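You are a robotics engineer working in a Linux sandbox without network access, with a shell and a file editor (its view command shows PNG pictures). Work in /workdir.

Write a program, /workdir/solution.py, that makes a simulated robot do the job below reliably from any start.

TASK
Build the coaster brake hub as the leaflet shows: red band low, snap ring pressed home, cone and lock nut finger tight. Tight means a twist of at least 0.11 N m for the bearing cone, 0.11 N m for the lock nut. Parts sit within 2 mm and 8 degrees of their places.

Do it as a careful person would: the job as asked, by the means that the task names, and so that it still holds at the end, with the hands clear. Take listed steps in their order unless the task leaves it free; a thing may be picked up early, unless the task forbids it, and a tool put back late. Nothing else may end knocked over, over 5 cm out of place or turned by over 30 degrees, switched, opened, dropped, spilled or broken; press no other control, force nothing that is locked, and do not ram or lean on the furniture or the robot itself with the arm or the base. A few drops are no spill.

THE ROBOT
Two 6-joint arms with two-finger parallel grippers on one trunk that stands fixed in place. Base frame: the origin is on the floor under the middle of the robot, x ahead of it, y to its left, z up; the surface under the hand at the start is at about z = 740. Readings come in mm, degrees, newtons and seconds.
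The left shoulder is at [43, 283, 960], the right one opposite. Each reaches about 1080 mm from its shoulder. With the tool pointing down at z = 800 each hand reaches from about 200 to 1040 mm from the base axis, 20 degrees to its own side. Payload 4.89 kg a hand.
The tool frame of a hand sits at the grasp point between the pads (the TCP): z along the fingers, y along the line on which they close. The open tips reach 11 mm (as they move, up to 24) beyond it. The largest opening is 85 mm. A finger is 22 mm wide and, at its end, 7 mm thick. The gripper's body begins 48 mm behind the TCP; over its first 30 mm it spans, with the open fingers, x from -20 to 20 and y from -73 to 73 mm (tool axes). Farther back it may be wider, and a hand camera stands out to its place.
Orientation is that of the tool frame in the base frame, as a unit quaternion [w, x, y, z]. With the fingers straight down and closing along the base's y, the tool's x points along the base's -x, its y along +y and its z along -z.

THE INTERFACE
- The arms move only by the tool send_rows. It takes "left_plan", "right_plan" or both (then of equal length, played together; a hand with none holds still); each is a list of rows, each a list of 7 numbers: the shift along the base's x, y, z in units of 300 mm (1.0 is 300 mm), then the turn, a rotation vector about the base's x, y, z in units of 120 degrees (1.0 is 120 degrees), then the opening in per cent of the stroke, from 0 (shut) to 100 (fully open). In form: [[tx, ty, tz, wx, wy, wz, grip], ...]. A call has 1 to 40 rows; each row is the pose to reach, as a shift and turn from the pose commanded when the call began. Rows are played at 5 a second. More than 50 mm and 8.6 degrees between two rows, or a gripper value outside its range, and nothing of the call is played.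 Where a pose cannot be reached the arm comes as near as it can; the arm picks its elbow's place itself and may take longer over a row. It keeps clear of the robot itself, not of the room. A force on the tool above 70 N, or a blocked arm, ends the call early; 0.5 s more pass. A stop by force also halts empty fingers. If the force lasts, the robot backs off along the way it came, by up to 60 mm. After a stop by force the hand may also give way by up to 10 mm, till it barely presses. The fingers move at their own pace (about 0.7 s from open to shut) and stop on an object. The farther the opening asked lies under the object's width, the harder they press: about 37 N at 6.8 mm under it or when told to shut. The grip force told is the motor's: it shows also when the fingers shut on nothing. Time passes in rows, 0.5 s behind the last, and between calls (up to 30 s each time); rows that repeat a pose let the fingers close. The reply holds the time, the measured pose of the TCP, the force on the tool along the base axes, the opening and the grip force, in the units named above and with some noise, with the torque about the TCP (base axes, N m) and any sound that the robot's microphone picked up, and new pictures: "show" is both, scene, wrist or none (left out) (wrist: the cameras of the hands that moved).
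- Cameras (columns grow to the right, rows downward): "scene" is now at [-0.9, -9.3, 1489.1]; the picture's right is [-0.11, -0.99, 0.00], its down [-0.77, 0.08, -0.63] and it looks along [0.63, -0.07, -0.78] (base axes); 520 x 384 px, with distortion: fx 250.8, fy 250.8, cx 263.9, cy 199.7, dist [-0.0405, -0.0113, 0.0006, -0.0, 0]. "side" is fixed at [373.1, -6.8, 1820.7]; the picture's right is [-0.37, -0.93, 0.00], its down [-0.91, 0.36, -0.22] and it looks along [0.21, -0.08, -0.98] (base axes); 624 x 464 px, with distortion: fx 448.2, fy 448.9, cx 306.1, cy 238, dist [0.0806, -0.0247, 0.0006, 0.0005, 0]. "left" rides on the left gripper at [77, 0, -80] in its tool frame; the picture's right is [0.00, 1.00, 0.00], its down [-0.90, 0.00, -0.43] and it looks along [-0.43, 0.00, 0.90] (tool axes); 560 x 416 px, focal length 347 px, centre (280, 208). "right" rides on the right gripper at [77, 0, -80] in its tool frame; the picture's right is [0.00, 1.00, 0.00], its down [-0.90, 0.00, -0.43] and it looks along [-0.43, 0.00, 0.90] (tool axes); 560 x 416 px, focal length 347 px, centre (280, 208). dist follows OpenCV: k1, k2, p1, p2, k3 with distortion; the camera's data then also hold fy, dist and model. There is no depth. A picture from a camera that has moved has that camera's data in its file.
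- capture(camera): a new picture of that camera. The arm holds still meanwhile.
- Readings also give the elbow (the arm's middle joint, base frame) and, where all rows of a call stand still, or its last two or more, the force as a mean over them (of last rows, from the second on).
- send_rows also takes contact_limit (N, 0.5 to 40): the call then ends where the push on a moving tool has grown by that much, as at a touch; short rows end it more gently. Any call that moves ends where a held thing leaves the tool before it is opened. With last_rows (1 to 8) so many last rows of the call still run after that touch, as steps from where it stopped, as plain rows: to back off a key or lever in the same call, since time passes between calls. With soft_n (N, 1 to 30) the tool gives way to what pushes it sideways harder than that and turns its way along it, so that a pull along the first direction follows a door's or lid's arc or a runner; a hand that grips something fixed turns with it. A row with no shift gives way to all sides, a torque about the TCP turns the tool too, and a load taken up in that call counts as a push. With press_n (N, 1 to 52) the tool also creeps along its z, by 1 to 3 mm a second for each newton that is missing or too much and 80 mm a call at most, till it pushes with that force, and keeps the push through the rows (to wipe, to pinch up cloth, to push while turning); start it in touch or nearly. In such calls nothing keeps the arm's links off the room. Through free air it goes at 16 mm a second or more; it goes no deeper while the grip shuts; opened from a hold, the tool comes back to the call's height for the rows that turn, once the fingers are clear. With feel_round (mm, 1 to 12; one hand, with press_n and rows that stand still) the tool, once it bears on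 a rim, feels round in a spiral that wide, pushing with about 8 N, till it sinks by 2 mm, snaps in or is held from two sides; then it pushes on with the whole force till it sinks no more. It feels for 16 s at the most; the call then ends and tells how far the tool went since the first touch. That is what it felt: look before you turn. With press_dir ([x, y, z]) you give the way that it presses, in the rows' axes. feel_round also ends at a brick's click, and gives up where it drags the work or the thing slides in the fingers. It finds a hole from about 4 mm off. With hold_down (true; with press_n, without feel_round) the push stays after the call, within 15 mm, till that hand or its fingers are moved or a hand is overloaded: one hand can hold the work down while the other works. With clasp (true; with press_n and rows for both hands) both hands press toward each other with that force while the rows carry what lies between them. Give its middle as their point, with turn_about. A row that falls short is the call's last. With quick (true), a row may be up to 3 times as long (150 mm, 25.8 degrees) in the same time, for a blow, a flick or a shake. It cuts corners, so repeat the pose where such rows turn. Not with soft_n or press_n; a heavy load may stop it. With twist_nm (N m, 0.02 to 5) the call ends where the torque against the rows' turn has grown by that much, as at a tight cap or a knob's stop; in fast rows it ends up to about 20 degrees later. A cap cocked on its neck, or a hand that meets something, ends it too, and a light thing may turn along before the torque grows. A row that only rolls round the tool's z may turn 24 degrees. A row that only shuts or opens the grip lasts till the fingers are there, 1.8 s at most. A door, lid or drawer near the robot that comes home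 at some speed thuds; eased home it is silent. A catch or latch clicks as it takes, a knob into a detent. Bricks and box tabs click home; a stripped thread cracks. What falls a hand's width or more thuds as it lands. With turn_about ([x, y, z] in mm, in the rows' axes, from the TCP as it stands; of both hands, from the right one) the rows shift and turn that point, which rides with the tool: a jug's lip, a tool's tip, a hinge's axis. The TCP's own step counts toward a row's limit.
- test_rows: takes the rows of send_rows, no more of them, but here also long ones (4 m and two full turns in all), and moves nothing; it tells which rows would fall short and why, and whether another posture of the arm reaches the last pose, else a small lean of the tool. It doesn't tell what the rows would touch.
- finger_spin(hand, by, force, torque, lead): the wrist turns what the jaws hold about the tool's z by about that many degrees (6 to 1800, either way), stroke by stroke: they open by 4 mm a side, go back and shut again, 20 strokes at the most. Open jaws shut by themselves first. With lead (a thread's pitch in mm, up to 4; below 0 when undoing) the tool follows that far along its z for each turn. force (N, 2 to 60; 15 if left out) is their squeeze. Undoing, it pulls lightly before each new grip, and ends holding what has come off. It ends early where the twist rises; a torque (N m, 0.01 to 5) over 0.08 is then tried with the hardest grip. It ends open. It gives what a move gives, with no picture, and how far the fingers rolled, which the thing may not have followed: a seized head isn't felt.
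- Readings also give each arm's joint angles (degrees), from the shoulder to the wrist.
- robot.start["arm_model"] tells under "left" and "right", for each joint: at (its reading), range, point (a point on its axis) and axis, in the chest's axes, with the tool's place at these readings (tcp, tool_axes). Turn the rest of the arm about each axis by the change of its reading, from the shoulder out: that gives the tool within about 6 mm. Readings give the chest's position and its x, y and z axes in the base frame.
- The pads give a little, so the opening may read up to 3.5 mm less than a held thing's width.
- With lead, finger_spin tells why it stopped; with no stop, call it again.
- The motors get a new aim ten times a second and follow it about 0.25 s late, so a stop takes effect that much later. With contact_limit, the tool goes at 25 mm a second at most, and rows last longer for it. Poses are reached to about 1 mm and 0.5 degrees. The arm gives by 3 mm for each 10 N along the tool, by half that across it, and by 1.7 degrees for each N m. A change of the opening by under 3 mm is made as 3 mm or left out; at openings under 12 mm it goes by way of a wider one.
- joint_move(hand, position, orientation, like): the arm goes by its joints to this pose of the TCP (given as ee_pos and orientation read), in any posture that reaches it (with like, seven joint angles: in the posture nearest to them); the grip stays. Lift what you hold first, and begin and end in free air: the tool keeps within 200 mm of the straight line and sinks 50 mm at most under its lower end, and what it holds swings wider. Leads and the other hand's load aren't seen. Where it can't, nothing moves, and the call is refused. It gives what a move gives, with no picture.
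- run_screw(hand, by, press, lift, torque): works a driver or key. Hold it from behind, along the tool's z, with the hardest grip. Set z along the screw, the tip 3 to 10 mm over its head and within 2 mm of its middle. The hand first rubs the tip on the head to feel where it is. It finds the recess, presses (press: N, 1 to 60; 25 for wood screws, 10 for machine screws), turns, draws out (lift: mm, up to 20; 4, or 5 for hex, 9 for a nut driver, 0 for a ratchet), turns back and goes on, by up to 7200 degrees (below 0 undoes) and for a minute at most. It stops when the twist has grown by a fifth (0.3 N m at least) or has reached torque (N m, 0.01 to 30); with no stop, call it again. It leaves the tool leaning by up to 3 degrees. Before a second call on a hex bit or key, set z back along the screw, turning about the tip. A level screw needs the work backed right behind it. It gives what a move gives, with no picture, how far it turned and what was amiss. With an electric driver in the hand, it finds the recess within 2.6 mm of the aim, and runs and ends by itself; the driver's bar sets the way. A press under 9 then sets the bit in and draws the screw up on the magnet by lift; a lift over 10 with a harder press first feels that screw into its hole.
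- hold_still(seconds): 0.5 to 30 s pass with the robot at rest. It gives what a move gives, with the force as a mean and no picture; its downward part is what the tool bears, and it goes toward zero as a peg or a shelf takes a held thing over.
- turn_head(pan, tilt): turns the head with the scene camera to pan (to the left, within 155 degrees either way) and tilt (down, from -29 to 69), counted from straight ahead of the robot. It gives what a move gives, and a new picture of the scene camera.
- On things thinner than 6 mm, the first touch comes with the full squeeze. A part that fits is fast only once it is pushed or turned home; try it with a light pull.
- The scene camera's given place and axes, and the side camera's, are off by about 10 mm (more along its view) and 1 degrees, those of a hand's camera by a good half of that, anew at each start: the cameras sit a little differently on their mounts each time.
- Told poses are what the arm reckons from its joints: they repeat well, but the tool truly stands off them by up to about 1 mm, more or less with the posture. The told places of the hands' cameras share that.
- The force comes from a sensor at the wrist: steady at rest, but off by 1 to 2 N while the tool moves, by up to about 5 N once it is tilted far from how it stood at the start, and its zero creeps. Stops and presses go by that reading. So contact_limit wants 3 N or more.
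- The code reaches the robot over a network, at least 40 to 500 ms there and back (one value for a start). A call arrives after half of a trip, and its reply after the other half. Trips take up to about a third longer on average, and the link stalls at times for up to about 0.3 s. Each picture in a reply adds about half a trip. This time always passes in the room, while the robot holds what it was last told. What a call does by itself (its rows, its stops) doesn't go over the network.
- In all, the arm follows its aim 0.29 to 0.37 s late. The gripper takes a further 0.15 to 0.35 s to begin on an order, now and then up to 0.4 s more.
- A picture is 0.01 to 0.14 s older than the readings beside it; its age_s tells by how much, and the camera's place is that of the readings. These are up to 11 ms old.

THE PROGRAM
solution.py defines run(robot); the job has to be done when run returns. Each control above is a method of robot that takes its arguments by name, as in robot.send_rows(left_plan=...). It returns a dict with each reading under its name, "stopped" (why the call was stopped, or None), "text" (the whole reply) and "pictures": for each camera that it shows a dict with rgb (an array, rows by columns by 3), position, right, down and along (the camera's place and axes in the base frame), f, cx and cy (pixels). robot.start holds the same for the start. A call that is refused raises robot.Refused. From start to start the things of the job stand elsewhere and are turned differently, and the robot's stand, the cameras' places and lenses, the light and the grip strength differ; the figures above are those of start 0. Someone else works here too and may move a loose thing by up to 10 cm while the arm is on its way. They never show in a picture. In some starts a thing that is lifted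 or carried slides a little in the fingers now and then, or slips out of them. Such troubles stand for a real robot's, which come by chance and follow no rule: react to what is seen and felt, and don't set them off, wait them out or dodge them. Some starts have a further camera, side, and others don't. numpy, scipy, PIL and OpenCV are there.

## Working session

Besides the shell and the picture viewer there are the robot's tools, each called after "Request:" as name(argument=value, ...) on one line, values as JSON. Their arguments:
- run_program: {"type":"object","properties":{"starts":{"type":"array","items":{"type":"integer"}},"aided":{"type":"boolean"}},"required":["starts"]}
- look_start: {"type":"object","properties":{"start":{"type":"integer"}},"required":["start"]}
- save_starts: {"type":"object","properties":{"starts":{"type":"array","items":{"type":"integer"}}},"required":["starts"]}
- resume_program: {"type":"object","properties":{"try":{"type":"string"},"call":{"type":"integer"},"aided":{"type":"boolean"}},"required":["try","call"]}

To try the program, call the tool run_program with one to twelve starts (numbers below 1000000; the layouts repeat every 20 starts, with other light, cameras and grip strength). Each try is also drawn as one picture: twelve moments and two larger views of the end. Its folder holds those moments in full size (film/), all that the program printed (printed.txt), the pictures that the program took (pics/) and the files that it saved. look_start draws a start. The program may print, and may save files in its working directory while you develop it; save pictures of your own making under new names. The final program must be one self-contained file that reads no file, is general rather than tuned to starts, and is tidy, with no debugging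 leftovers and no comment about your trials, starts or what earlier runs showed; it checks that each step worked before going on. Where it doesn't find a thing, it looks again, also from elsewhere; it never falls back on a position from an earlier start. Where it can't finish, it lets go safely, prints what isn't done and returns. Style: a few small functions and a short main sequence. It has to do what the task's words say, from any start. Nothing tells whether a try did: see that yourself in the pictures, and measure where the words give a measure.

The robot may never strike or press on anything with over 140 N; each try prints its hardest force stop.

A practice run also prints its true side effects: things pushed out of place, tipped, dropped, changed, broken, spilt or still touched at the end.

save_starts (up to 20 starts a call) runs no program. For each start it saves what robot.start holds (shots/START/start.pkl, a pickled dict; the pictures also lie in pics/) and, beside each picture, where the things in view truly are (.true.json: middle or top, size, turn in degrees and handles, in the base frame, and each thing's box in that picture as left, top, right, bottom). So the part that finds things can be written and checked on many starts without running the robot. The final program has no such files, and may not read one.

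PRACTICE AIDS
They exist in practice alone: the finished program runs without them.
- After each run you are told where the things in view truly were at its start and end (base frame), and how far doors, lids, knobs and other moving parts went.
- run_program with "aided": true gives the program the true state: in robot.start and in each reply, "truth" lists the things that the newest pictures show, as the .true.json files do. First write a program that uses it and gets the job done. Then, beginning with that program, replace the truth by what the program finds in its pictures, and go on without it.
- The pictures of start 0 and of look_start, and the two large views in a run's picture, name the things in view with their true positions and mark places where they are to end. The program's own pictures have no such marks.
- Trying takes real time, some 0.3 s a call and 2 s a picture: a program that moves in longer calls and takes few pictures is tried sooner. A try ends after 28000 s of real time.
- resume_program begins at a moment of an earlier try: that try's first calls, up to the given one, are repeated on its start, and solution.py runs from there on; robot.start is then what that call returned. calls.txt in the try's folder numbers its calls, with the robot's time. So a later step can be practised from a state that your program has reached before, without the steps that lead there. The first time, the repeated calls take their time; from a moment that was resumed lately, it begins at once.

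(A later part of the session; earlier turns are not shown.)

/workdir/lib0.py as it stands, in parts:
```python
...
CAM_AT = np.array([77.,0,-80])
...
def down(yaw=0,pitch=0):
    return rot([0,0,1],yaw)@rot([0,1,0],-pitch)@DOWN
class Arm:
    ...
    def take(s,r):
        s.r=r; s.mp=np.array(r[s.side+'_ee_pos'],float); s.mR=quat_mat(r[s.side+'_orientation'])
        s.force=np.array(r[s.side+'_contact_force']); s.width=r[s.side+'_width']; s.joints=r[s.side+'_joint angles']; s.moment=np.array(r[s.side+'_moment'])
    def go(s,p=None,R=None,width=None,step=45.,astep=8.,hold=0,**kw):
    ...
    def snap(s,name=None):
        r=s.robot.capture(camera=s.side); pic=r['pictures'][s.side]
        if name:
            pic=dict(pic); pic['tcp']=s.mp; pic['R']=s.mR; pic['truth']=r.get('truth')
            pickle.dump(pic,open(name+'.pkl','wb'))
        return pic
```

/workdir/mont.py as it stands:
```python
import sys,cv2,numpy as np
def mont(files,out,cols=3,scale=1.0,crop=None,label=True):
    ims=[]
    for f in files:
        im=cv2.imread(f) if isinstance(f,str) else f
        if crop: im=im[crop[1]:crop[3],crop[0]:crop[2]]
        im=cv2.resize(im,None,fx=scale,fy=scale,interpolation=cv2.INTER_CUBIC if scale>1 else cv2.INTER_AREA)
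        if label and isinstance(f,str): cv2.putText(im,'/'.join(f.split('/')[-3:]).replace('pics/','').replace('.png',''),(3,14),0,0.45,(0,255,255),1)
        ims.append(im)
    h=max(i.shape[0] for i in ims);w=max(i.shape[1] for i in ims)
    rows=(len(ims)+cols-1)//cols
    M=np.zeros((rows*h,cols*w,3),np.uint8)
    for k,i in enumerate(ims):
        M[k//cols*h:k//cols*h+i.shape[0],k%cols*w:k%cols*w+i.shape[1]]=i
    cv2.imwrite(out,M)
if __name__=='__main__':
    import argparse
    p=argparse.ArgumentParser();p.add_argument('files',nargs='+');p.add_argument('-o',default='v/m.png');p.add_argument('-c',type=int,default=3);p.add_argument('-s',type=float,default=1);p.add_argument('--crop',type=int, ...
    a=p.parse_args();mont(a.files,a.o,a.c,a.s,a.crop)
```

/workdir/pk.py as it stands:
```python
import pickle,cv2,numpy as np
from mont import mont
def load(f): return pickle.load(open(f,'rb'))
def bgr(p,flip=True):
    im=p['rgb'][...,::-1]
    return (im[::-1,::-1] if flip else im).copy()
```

View /workdir/v/m.png

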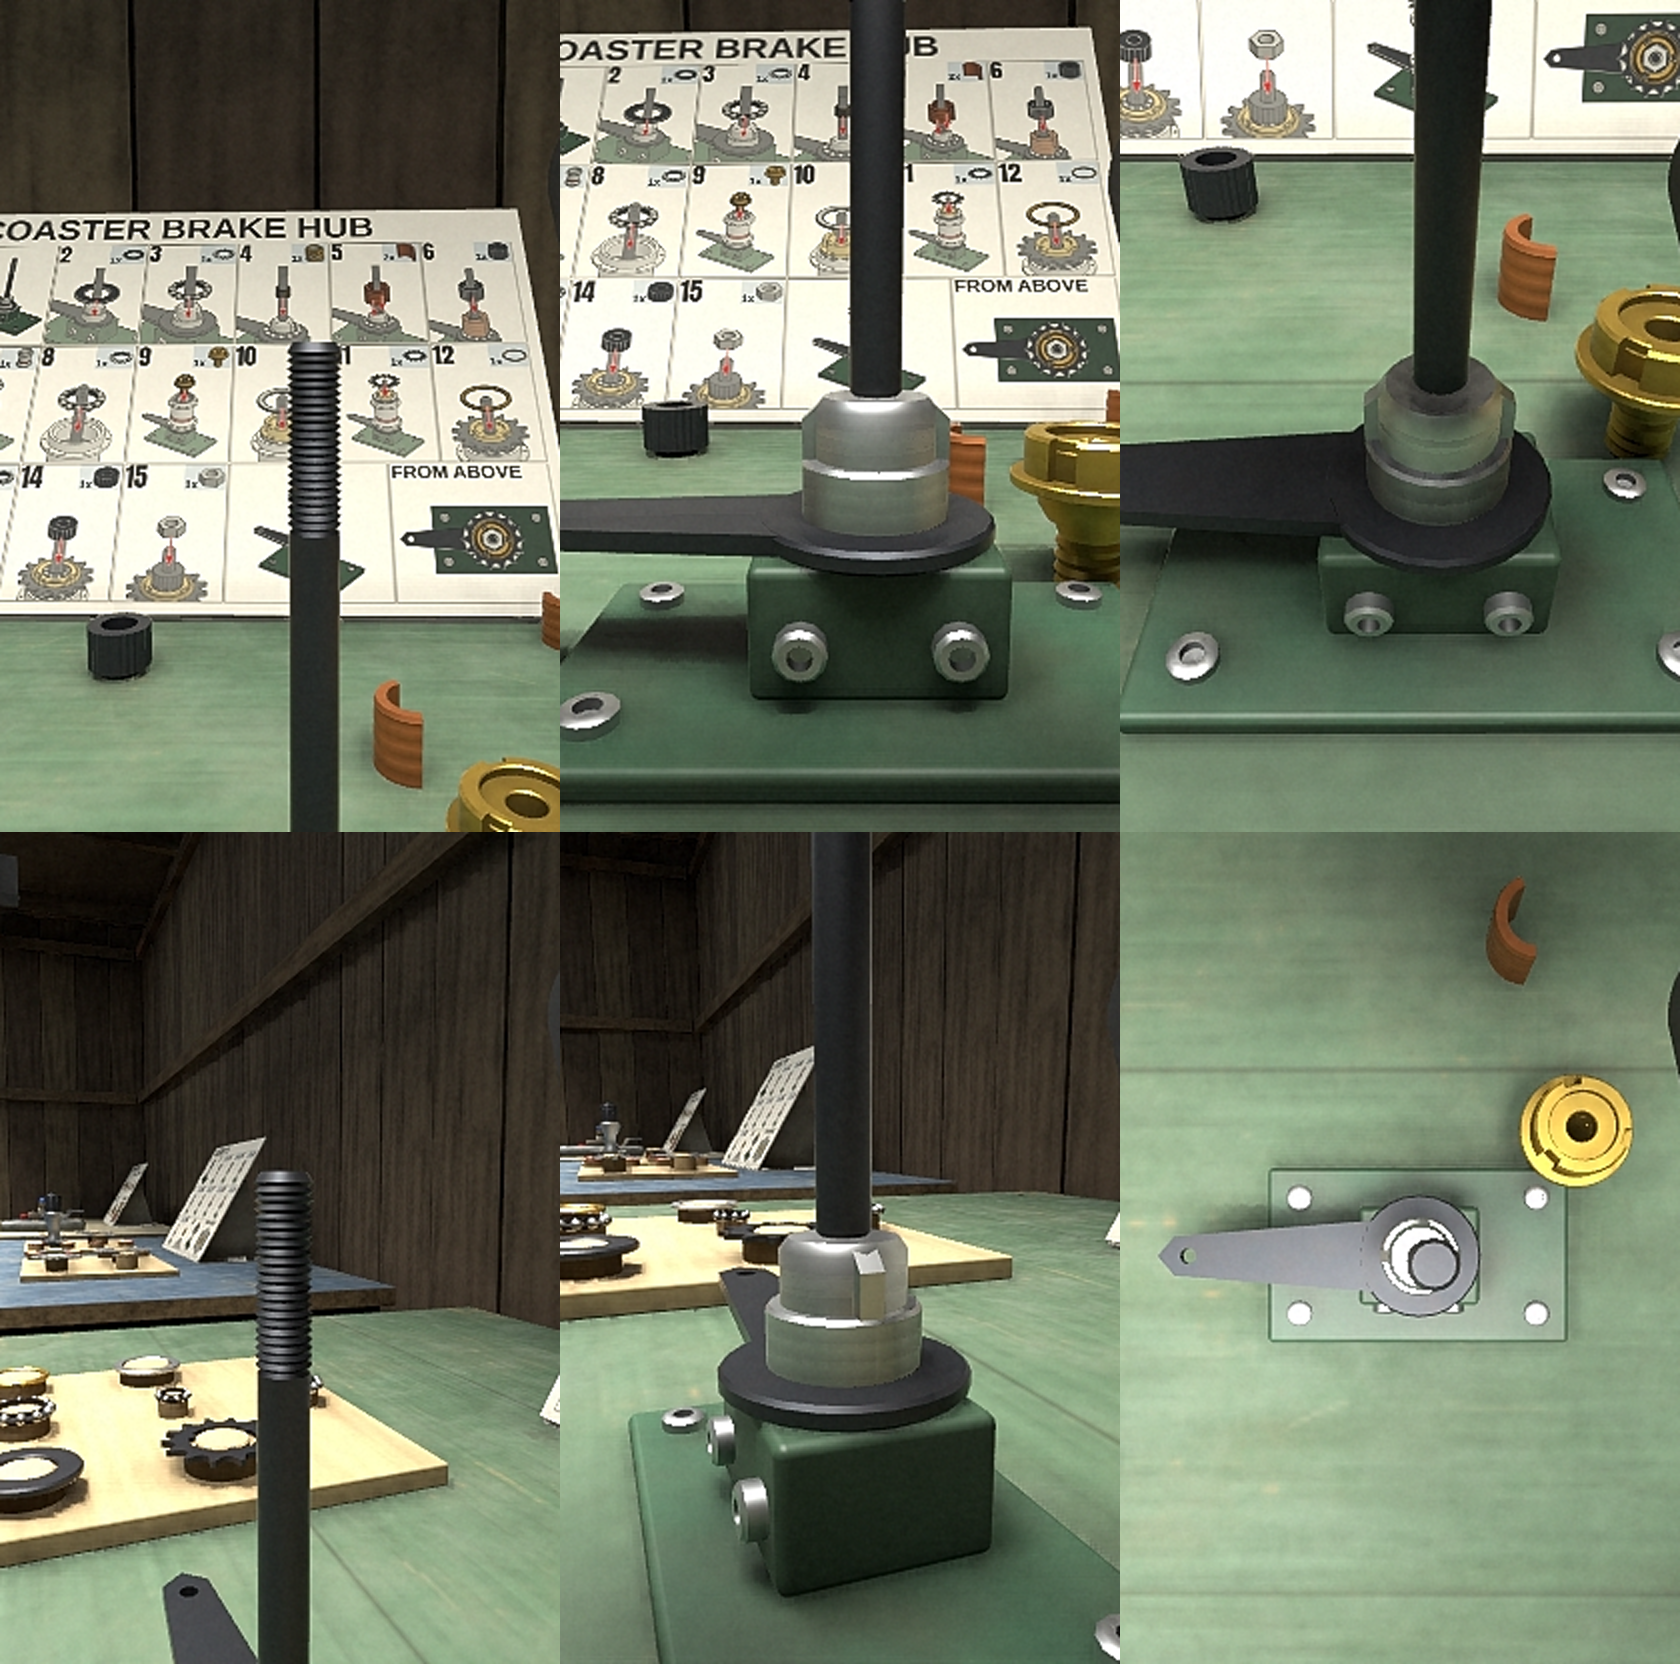

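View /workdir/v/m2.png

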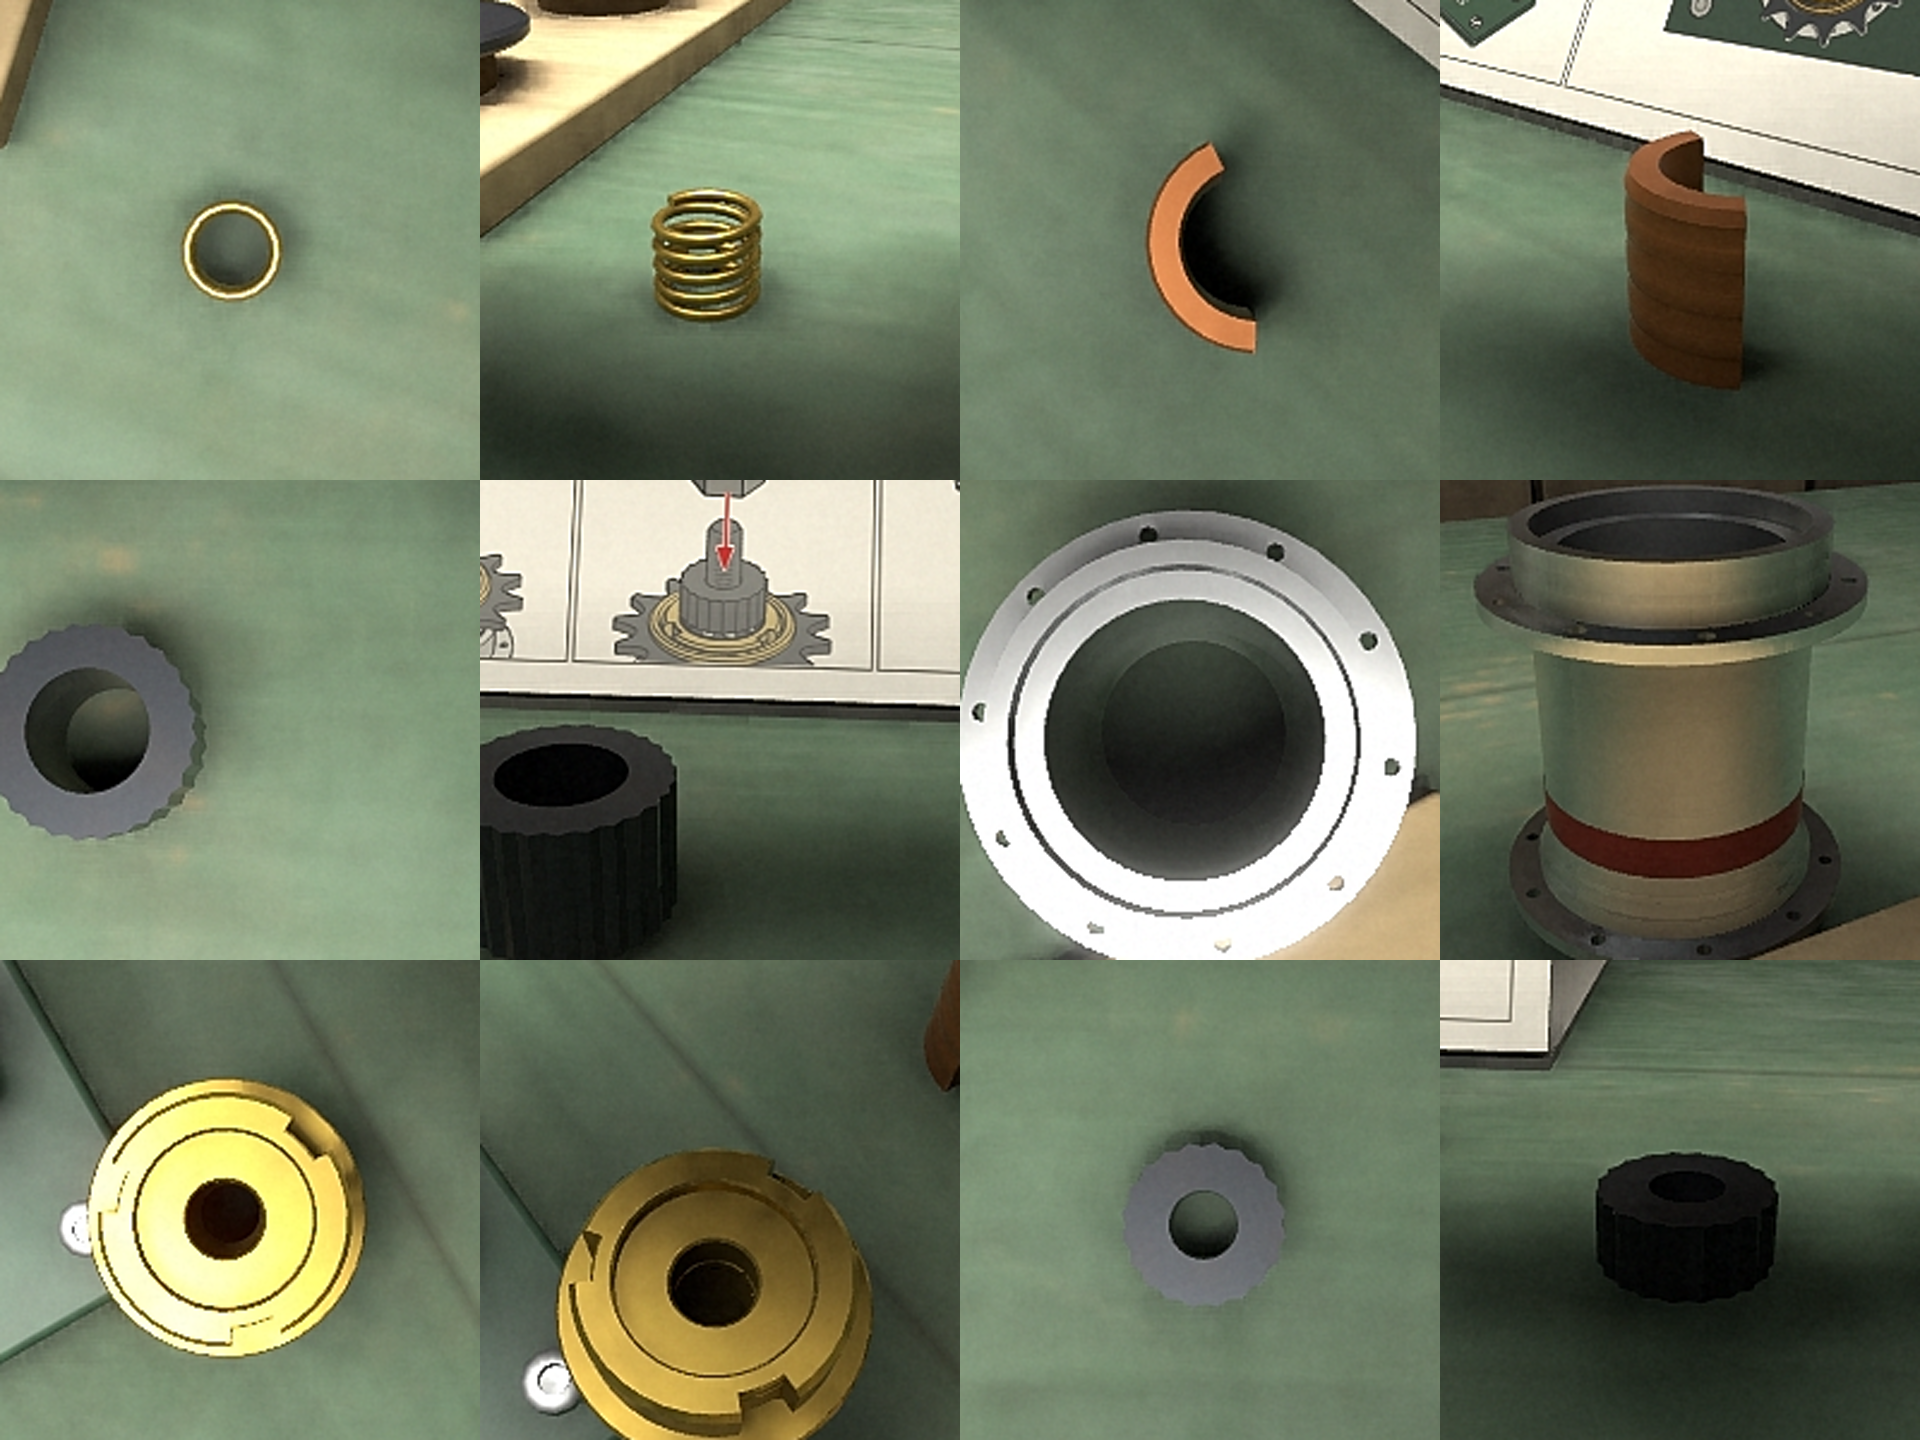

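View /workdir/v/m3.png

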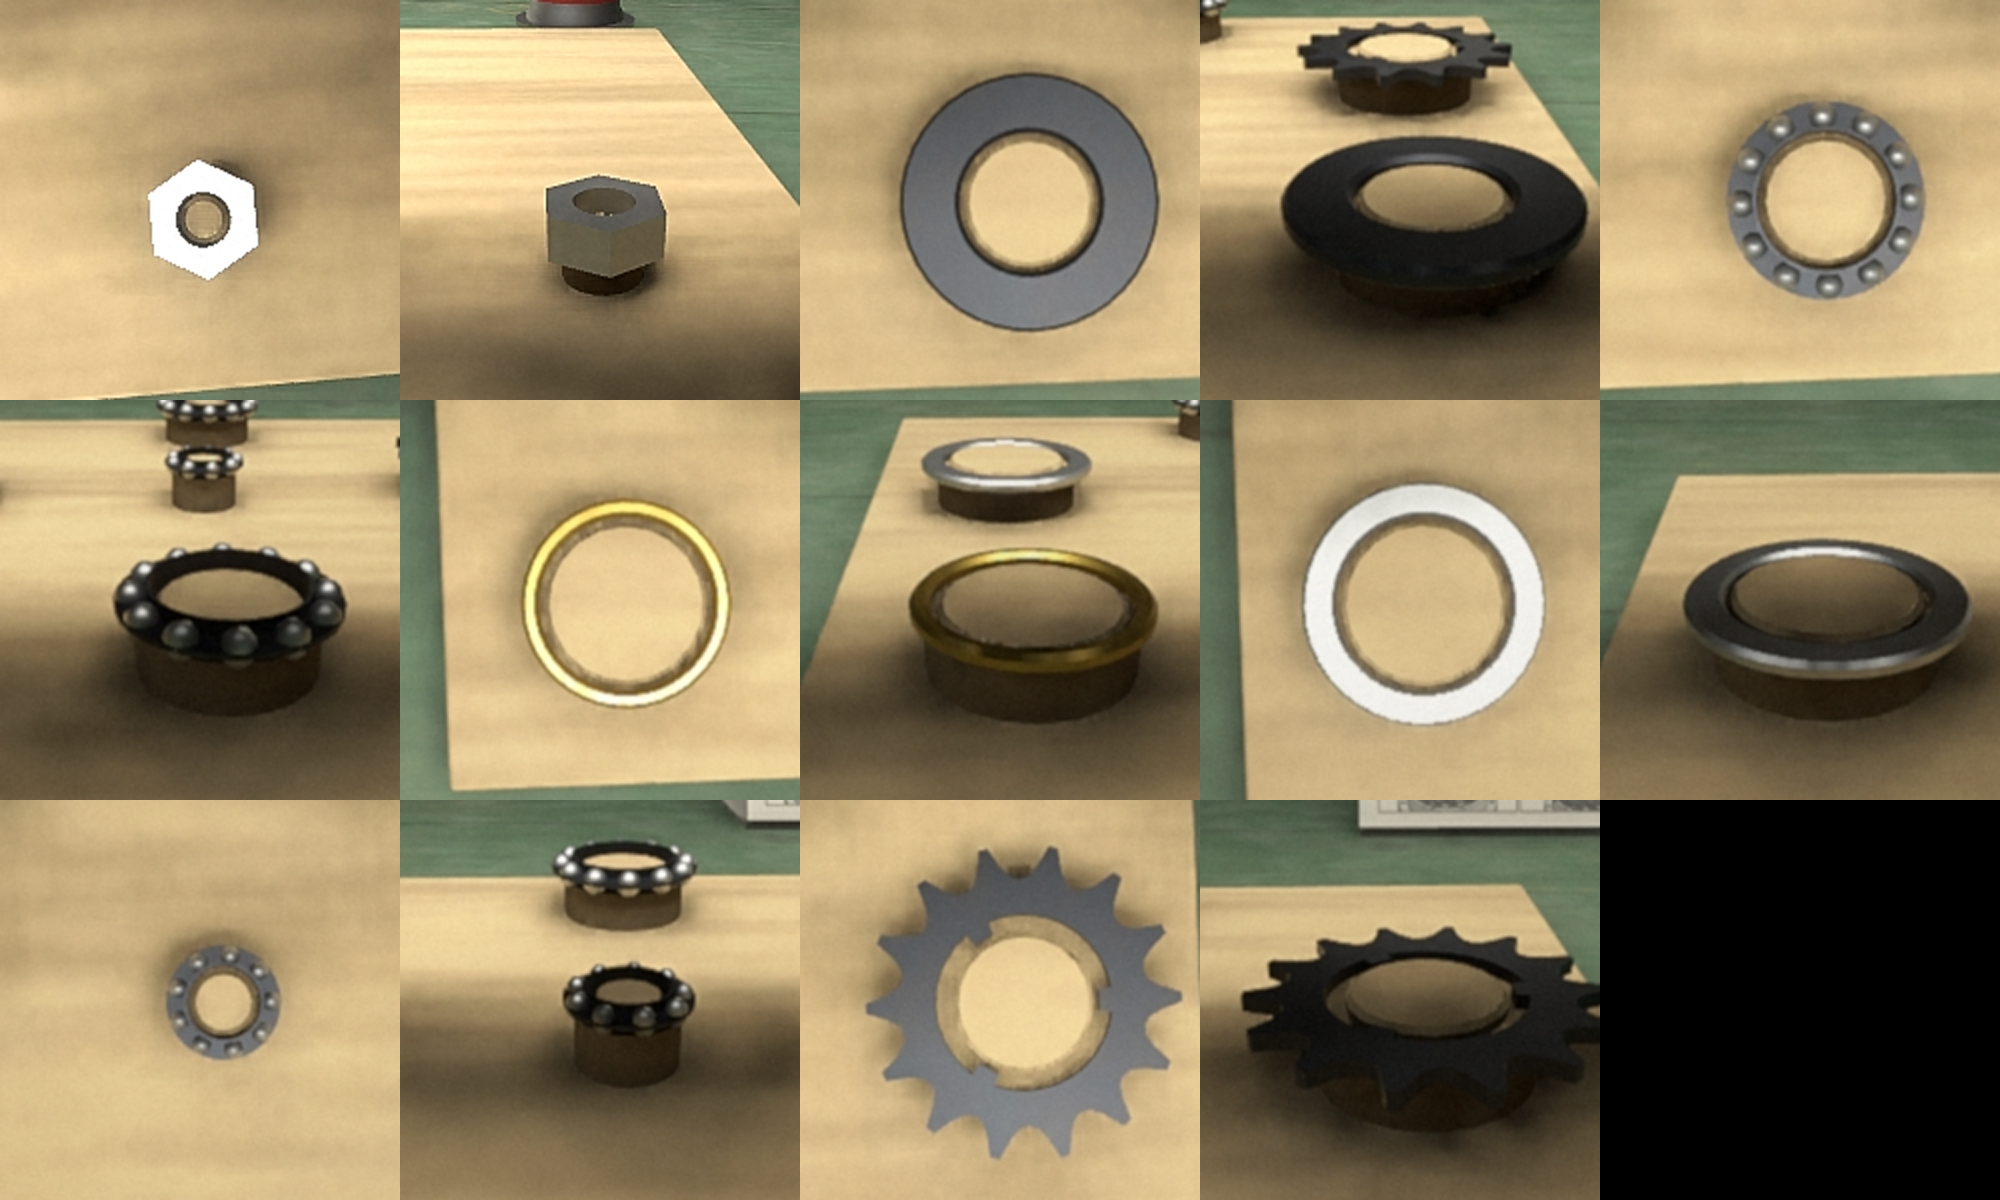

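```bash
cd /workdir; cat > ba0.py <<'E'
from pk import *
import glob,sys
from scipy.optimize import least_squares
from scipy.spatial.transform import Rotation as Rot
fs=[f'runs/004_start0/leaf{k}.pkl' for k in range(9)]+[f'runs/004_start0/fix{k}.pkl' for k in range(7)]+[f'runs/005_start0/f{k}.pkl' for k in range(6)]
P=[load(f) for f in fs]
def Rc(p): return np.array([p['right'],p['down'],p['along']]).T
for p in P[:3]+P[-3:]:
    print(np.round(p['R'].T@(p['position']-p['tcp']),2),np.round(p['R'].T@Rc(p),4).ravel())
sift=cv2.SIFT_create(3000,contrastThreshold=0.01)
K=[]
for p in P:
    g=cv2.cvtColor(p['rgb'],cv2.COLOR_RGB2GRAY); m=np.full(g.shape,255,np.uint8); m[265:,:150]=0; m[265:,410:]=0
    k,d=sift.detectAndCompute(g,m); K.append((np.array([x.pt for x in k])+0.25,d))
def rays(p,uv,x):
    f=347.1*(1+x[6]); d=np.c_[(uv[:,0]-280-x[7])/f,(uv[:,1]-208-x[8])/f,np.ones(len(uv))]
    r2=(d[:,:2]**2).sum(1,keepdims=True); d[:,:2]*=1+x[9]*r2
    R=Rc(p); return p['position']+R@x[:3], (R@Rot.from_rotvec(x[3:6]).as_matrix()@d.T).T
def gap(i,j,a,b,x):
    o1,d1=rays(P[i],a,x);o2,d2=rays(P[j],b,x)
    n=np.cross(d1,d2); nn=(n*n).sum(1); w=o2-o1
    t1=(np.cross(w,d2)*n).sum(1)/nn; t2=(np.cross(w,d1)*n).sum(1)/nn
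    return (n@w)/np.sqrt(nn)*347/np.hypot(t1,t2),t1,t2
M=[];bf=cv2.BFMatcher()
x=np.zeros(10)
for i in range(len(P)):
    for j in range(i):
        m=[a for a,b in bf.knnMatch(K[i][1],K[j][1],k=2) if a.distance<0.65*b.distance]
        if len(m)<10: continue
        a=K[i][0][[q.queryIdx for q in m]];b=K[j][0][[q.trainIdx for q in m]]
        e,t1,t2=gap(i,j,a,b,x); ok=(abs(e)<12)&(t1>80)&(t2>80)&(t1<900)
        if ok.sum()>15:
            s=np.random.permutation(np.where(ok)[0])[:60]; M.append((i,j,a[s],b[s]))
print(len(M))
for free in (6,7,9,10):
    def res(y): 
        x=np.r_[y,np.zeros(10-free)]; return np.concatenate([gap(i,j,a,b,x)[0] for i,j,a,b in M])
    y=np.zeros(free)
    for sc in (3,1,0.4): y=least_squares(res,y,loss='cauchy',f_scale=sc,x_scale=np.array([1,1,1,.003,.003,.003,.003,1,1,.01])[:free]).x
    r=res(y); print(np.round(y[:3],2),np.round(np.degrees(y[3:6]),3),np.round(y[6:],4),np.median(abs(r)))
    if free==6: np.save('cal0_right.npy',y)
E
python3 ba0.py; python3 -c "
from pk import *
ims=[cv2.imread(f'shots/{s}/pics/000_right.png')[260:,0:160] for s in range(12)]
ims=[np.clip(255*(i/255.)**0.5,0,255).astype(np.uint8) for i in ims]
mont(ims,'v/m.png',6,2)
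"
```

```text
[ 77.13  -0.6  -79.69] [ 2.000e-04 -9.026e-01 -4.306e-01  1.000e+00 -2.000e-04  9.000e-04
 -9.000e-04 -4.306e-01  9.026e-01]
[ 77.19  -0.5  -79.61] [-4.000e-04 -9.025e-01 -4.306e-01  1.000e+00 -6.000e-04  3.000e-04
 -7.000e-04 -4.306e-01  9.025e-01]
[ 76.99  -1.   -79.7 ] [ 0.000e+00 -9.025e-01 -4.306e-01  1.000e+00 -2.000e-04  2.000e-04
 -4.000e-04 -4.306e-01  9.025e-01]
[ 7.726e+01 -4.000e-02 -8.018e+01] [ 5.000e-04 -9.039e-01 -4.277e-01  1.000e+00  9.000e-04 -9.000e-04
  1.100e-03 -4.278e-01  9.039e-01]
[ 77.46  -0.3  -80.38] [ 9.000e-04 -9.033e-01 -4.290e-01  1.000e+00  1.200e-03 -5.000e-04
  9.000e-04 -4.290e-01  9.033e-01]
[ 76.9   -0.39 -79.51] [-1.000e-04 -9.024e-01 -4.309e-01  1.000e+00  4.000e-04 -1.000e-03
  1.100e-03 -4.309e-01  9.024e-01]
62
[-3.08  2.64 12.99] [0.047 0.44  0.082] [] 0.1596921136820678
[-3.1   2.67 12.81] [0.039 0.44  0.082] [0.0006] 0.16173911445051464
[-3.2   2.91 12.9 ] [-0.022  0.427  0.082] [ 0.0007 -0.0856  0.4696] 0.15518768334823665
[-3.21  2.93 12.91] [-0.024  0.426  0.082] [ 7.00e-04 -9.31e-02  4.83e-01  3.00e-04] 0.15524786242912073
```

View /workdir/v/m.png

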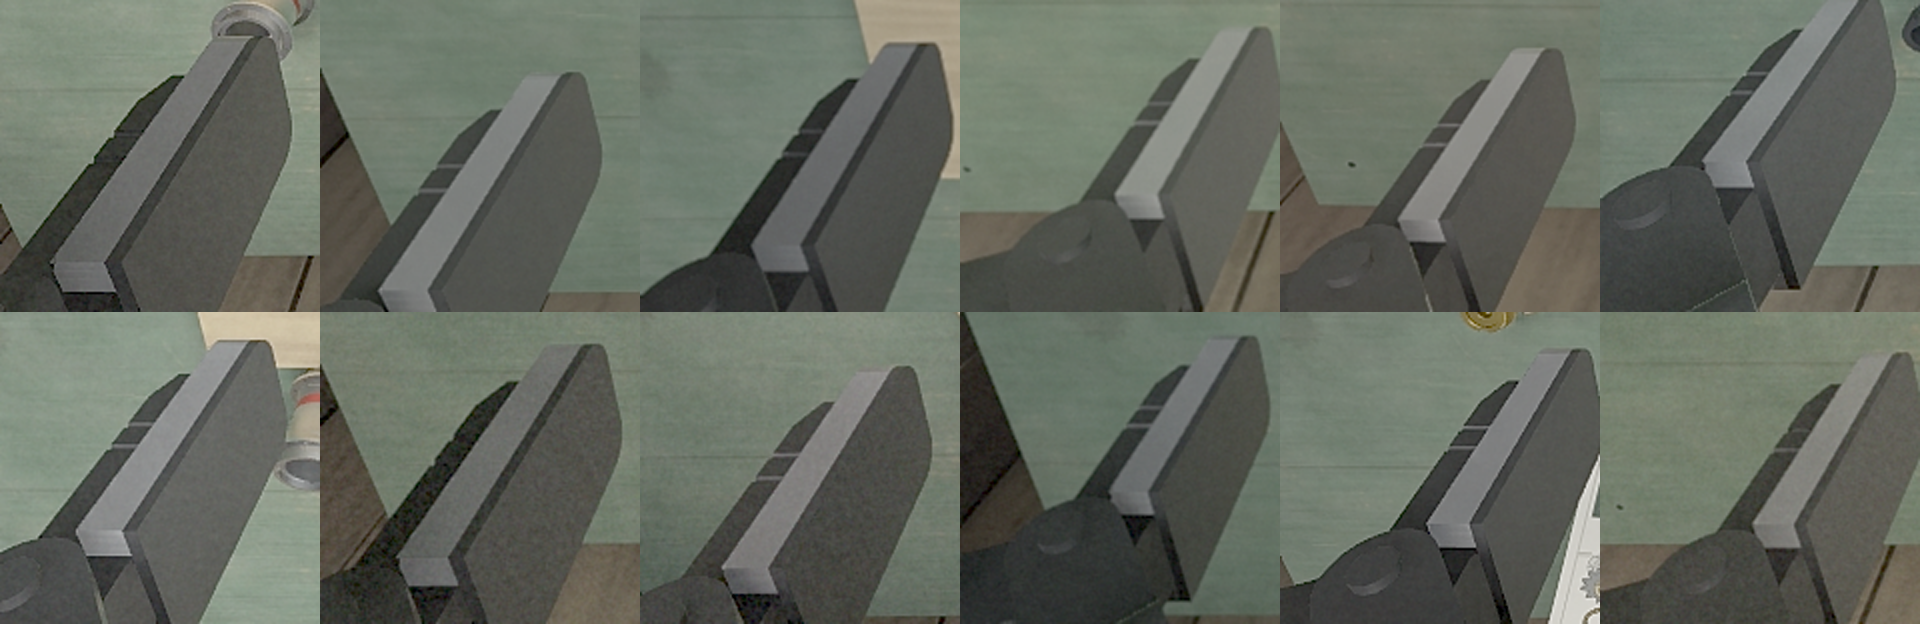

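```bash
cd /workdir; cat > geo.py <<'E'
from pk import *
from scipy.spatial.transform import Rotation as Rot
class Cam:
    def __init__(s,p,x=None):
        if isinstance(p,str): p=load(p)
        x=np.zeros(6) if x is None else x
        R=np.array([p['right'],p['down'],p['along']]).T
        s.o=p['position']+R@x[:3]; s.R=R@Rot.from_rotvec(x[3:6]).as_matrix(); s.rgb=p['rgb']; s.p=p
    def proj(s,X):
        c=(np.asarray(X,float)-s.o)@s.R; return c[...,:2]/c[...,2:]*347.1+[279.5,207.5]
    def ray(s,uv):
        uv=np.asarray(uv,float); d=np.concatenate([(uv-[279.5,207.5])/347.1,np.ones(uv.shape[:-1]+(1,))],-1); return d@s.R.T
    def onz(s,uv,z):
        d=s.ray(uv); return s.o+d*((z-s.o[2])/d[...,2:])
def rect(c,O,u,v,ur,vr,sc=10,gamma=0.6,grid=5):
    a=np.arange(ur[0],ur[1],1/sc);b=np.arange(vr[1],vr[0],-1/sc)
    X=np.array(O)+a[None,:,None]*np.array(u)+b[:,None,None]*np.array(v)
    m=c.proj(X).astype(np.float32)
    im=cv2.remap(c.rgb[...,::-1],m[...,0],m[...,1],cv2.INTER_CUBIC)
    im=np.clip(255*(im/255.)**gamma,0,255).astype(np.uint8)
    ov=im.copy()
    for x in range(int(np.ceil(ur[0]/grid))*grid,int(ur[1])+1,grid):
        px=int(round((x-ur[0])*sc)); cv2.line(ov,(px,0),(px,len(b)),(255,255,0),1); cv2.putText(im,str(x),(px+1,10),0,0.35,(0,0,255),1)
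    for y in range(int(np.ceil(vr[0]/grid))*grid,int(vr[1])+1,grid):
        py=int(round((vr[1]-y)*sc)); cv2.line(ov,(0,py),(len(a),py),(255,255,0),1); cv2.putText(im,str(y),(1,py-1),0,0.35,(0,0,255),1)
    return cv2.addWeighted(im,0.75,ov,0.25,0)
def side(c,xy,ur,vr,**k):
    d=np.r_[xy,0]-np.r_[c.o[:2],0]; d/=np.linalg.norm(d); u=np.cross(d,[0,0,1])
    return rect(c,np.r_[xy,0],u,[0,0,1],ur,vr,**k)
def top(c,X,r,**k): return rect(c,X,[1,0,0],[0,1,0],(-r,r),(-r,r),**k)
E
python3 -c "
from geo import *
x=np.load('cal0_right.npy')
C=[Cam(f'runs/005_start0/f{k}.pkl',x) for k in range(6)]
# axle centre from silhouettes
A=[];b=[]
for k,row in ((0,120),(1,300),(3,100),(4,330),(0,130),(1,380)):
    g=C[k].rgb[row-2:row+3].astype(float).mean(0).mean(1)
    i=230+np.argmin(cv2.blur(g[None],(21,1))[0][230:330]); lo=g[i-4:i+5].mean()
    def edge(s):
        j=i
        hi=g[i+s*20]
        while g[j]<(lo+hi)/2: j+=s
        return j-s*(g[j]-(lo+hi)/2)/(g[j]-g[j-s])
    l,r=edge(-1),edge(1); dl,dr=C[k].ray([[l,row],[r,row]])[:,:2]; dl/=np.linalg.norm(dl);dr/=np.linalg.norm(dr)
    d=(dl+dr)/2;d/=np.linalg.norm(d); n=np.array([-d[1],d[0]]); A.append(n);b.append(n@C[k].o[:2]); print(k,l,r,np.linalg.norm(dl-dr)*np.linalg.norm(C[k].o[:2]-[548,-156]))
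s=np.linalg.lstsq(np.array(A),b)[0];print(s,np.array(A)@s-b)
ims=[side(C[1],s,(-25,25),(760,810),sc=12),side(C[4],s,(-25,25),(760,810),sc=12),side(C[0],s,(-25,25),(855,905),sc=12)]
mont(ims,'v/m.png',3)
"
```

```text
0 249.28647667840752 274.498536998537 9.148525462750026
1 247.94742203416394 274.6549654049654 9.080017562195085
3 264.5861488447695 274.0897435897436 3.4449050514566744
4 327.710080941869 303.1388888888888 8.071436066652486
0 250.76716752339527 274.40689522711995 8.559932742049623
1 246.7324482448245 274.4865104721335 9.103096064846163
[ 545.92118234 -161.28804625] [-0.02932419 -0.37790556  7.41408663 -7.16271127 -0.27280051 -0.29370263]
```

View /workdir/v/m.png

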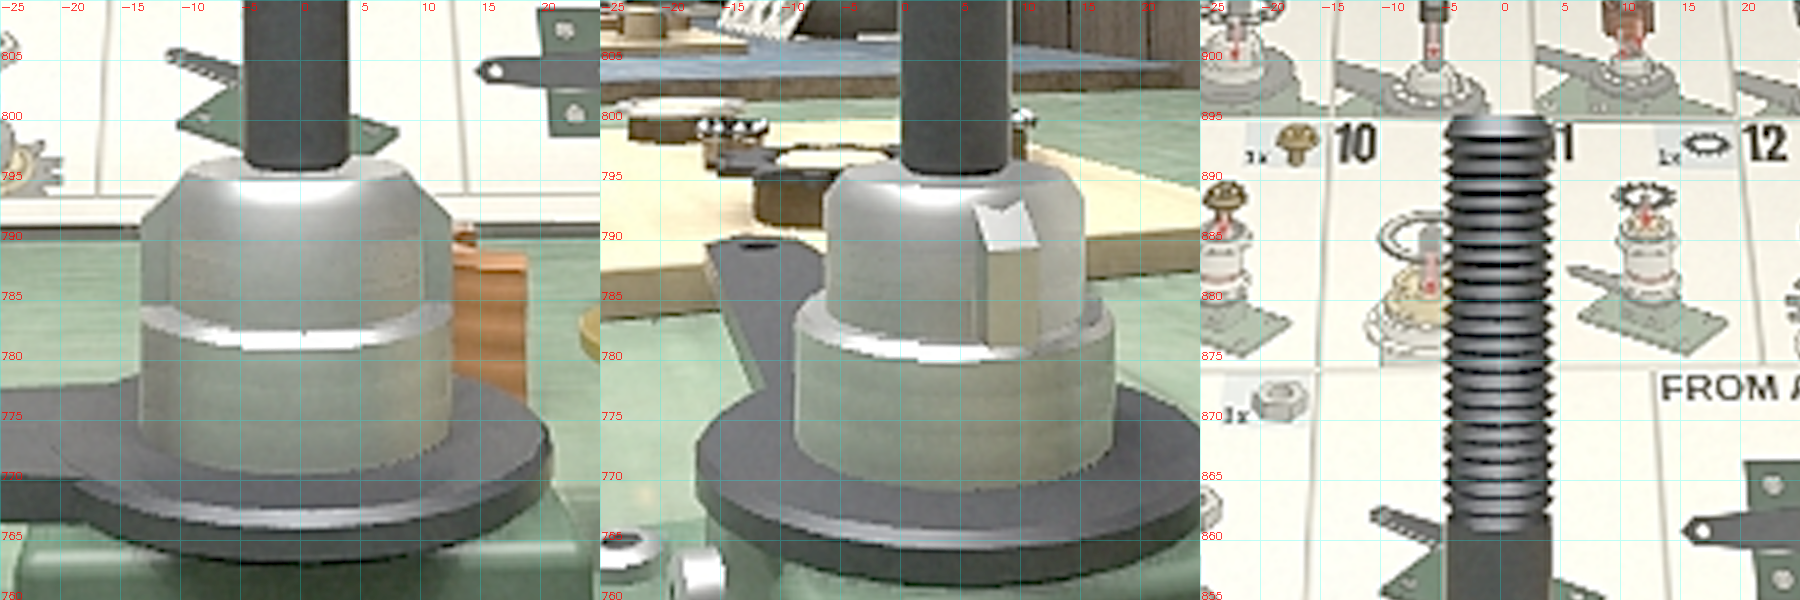

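```bash
cd /workdir; python3 -c "
from geo import *
x=np.load('cal0_right.npy')
L=lambda n:Cam(f'runs/005_start0/{n}.pkl',x)
C=[L(f'f{k}') for k in range(6)]
s=np.array([550.5,-160.6])
ims=[side(C[1],s,(-25,25),(760,810),sc=9),side(C[4],s,(-25,25),(760,810),sc=9),side(C[3],s,(-25,25),(855,905),sc=9),top(C[5],[*s,774],25,sc=9)]
ims+=[top(L('spring0'),[462,-23,753.3],12.5,sc=18),top(L('shoe0'),[780,-304,766],25,sc=9),top(L('cl0'),[755,-73,764],25,sc=9),top(L('bc0'),[745,-369,751],12.5,sc=18)]
ims+=[top(L('shell0'),[734,-491,809.5],30,sc=7.5),top(L('driver0'),[596,-217,780],25,sc=9),top(L('nut0'),[495,-512,766],12.5,sc=18),side(L('shell1'),[734,-491],(-40,40),(735,815),sc=5.6)]
mont(ims,'v/m.png',4)
"
```

```text
(no output)
```

View /workdir/v/m.png

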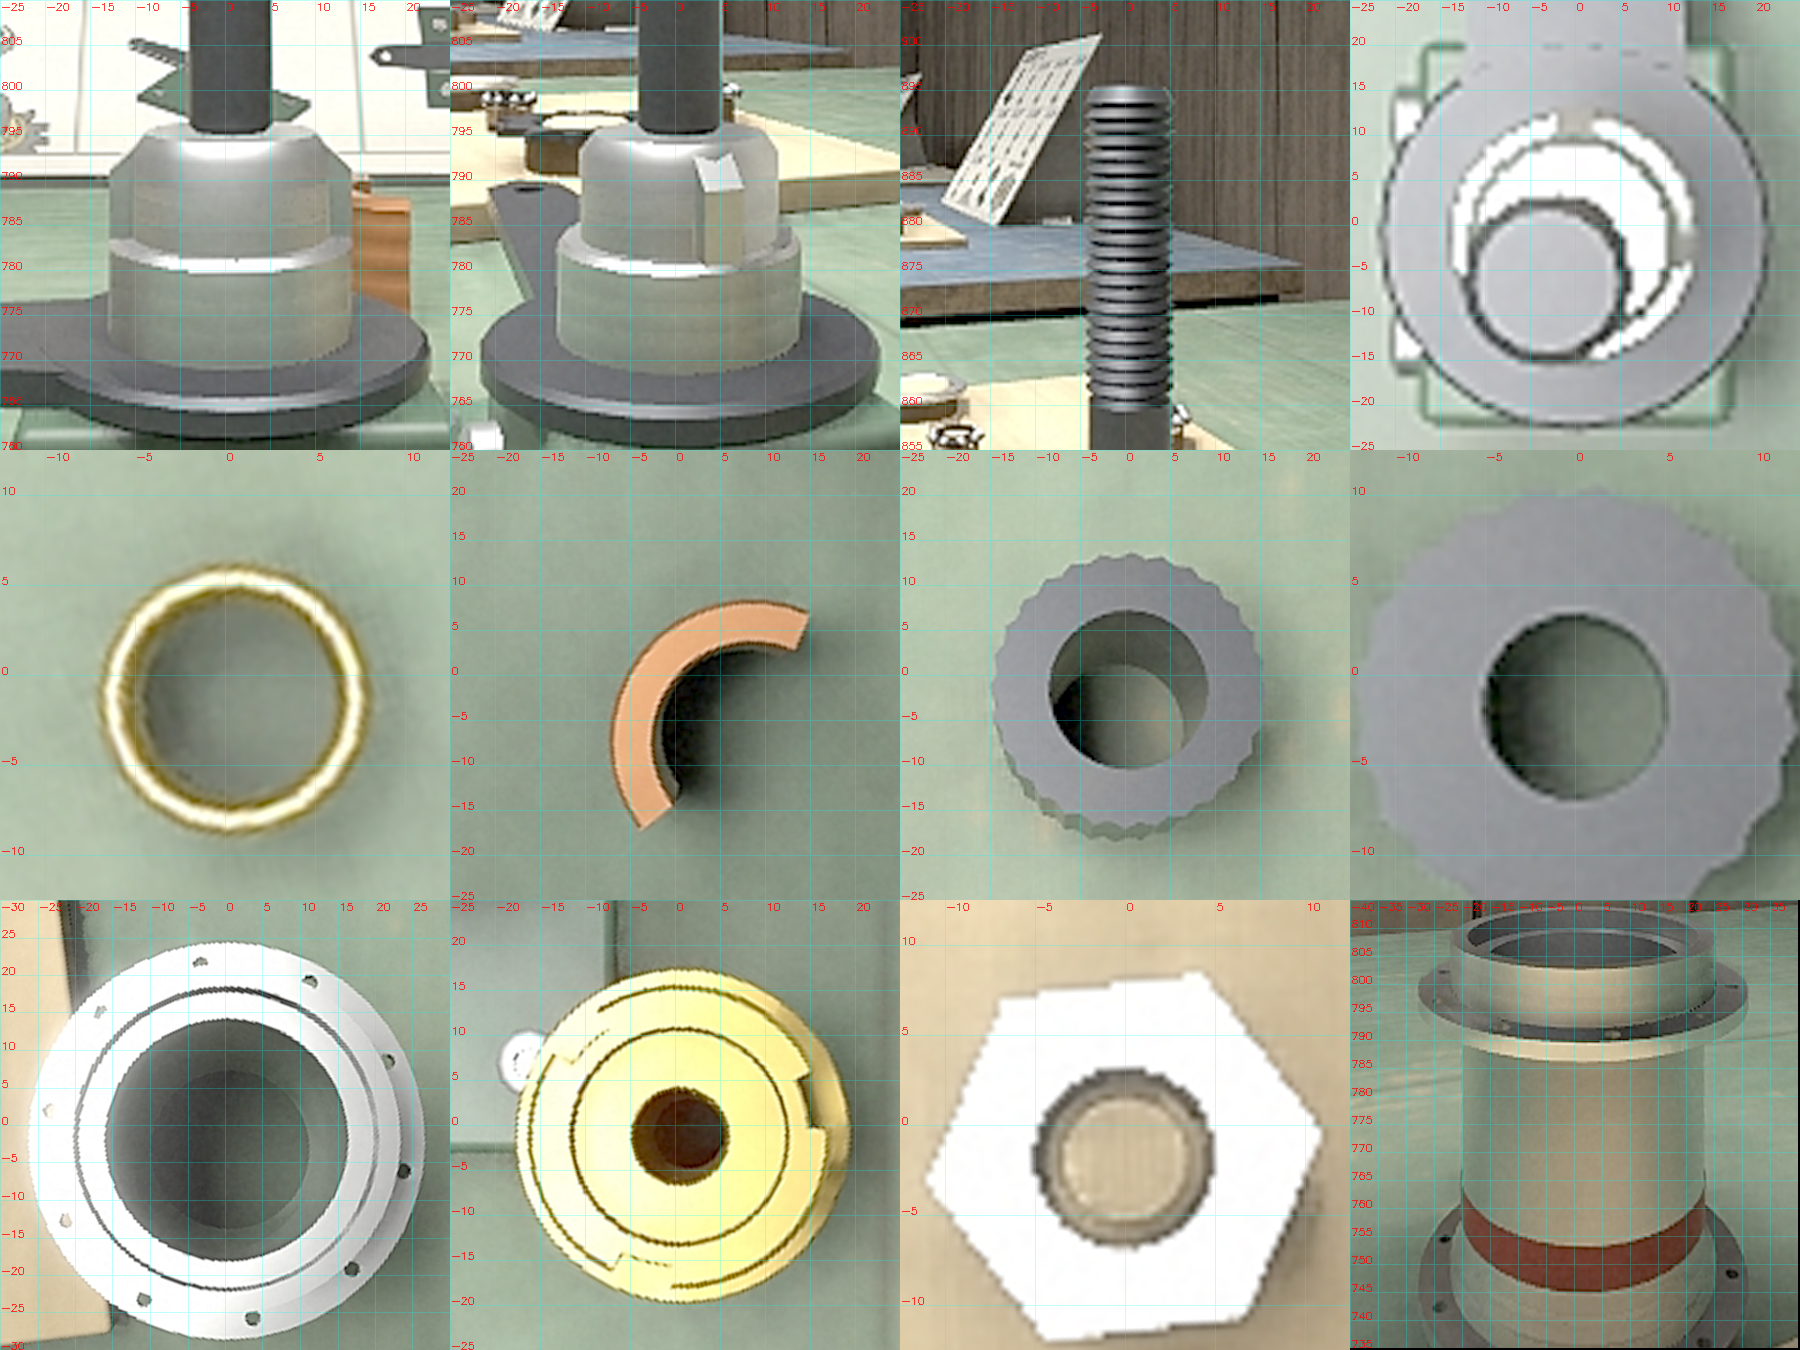

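```bash
cd /workdir
cat lib0.py | sed "s/pic=dict(pic); pic\['tcp'\]=s.mp/s.take(r); pic=dict(pic); pic['r']={k:v for k,v in r.items() if k!='pictures'}; pic['tcp']=s.mp/" > l && mv l lib0.py
cat lib0.py > solution.py; cat >> solution.py <<'E'
def run(robot):
    a=Arm(robot,'right'); b=Arm(robot,'left')
    b.go([560,130,1000],down(0,0))
    a.go([560,-300,1050],down(90,20))
    def view(name,t,d,yaw=90,pitch=60):
        R=down(yaw,pitch); along=R@np.array([-0.431,0,0.9024]); p=np.array(t)-along*d-R@CAM_AT
        a.go(p,R,hold=3); a.snap(name); print(name,np.round(p),np.round(a.mp-p,1),a.joints)
    view('g0',[560,130,1110],420)
    view('g1',[560,130,1030],240)
    b.go(width=0,hold=6); a.snap('g2')
    b.go(R=down(90,0),hold=2); a.snap('g3')
    for w in (20,40,60,85):
        b.go(width=w,hold=6); a.snap(f'g3_{w}'); print(w,b.width)
    view('g4',[560,130,1110],420)
    # settling of small corrections
    T=np.array([560,130,1000.]); 
    for T in ([560,130,1000.],[600,100,980.],[550,60,1000.]):
        c=np.array(T); R0=down(20,0); R=R0
        for k in range(4):
            b.go(c,R,hold=1); e=b.mp-T; er=Rot.from_matrix(b.mR@R0.T); print(k,np.round(e,2),np.round(er.as_rotvec(degrees=True),2),b.r['left_orientation'],b.force,b.r['time_s']); c=c-e
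        for k in range(2):
            b.take(robot.hold_still(seconds=0.5)); print('still',np.round(b.mp-T,2))
E
```

```text
(no output)
```

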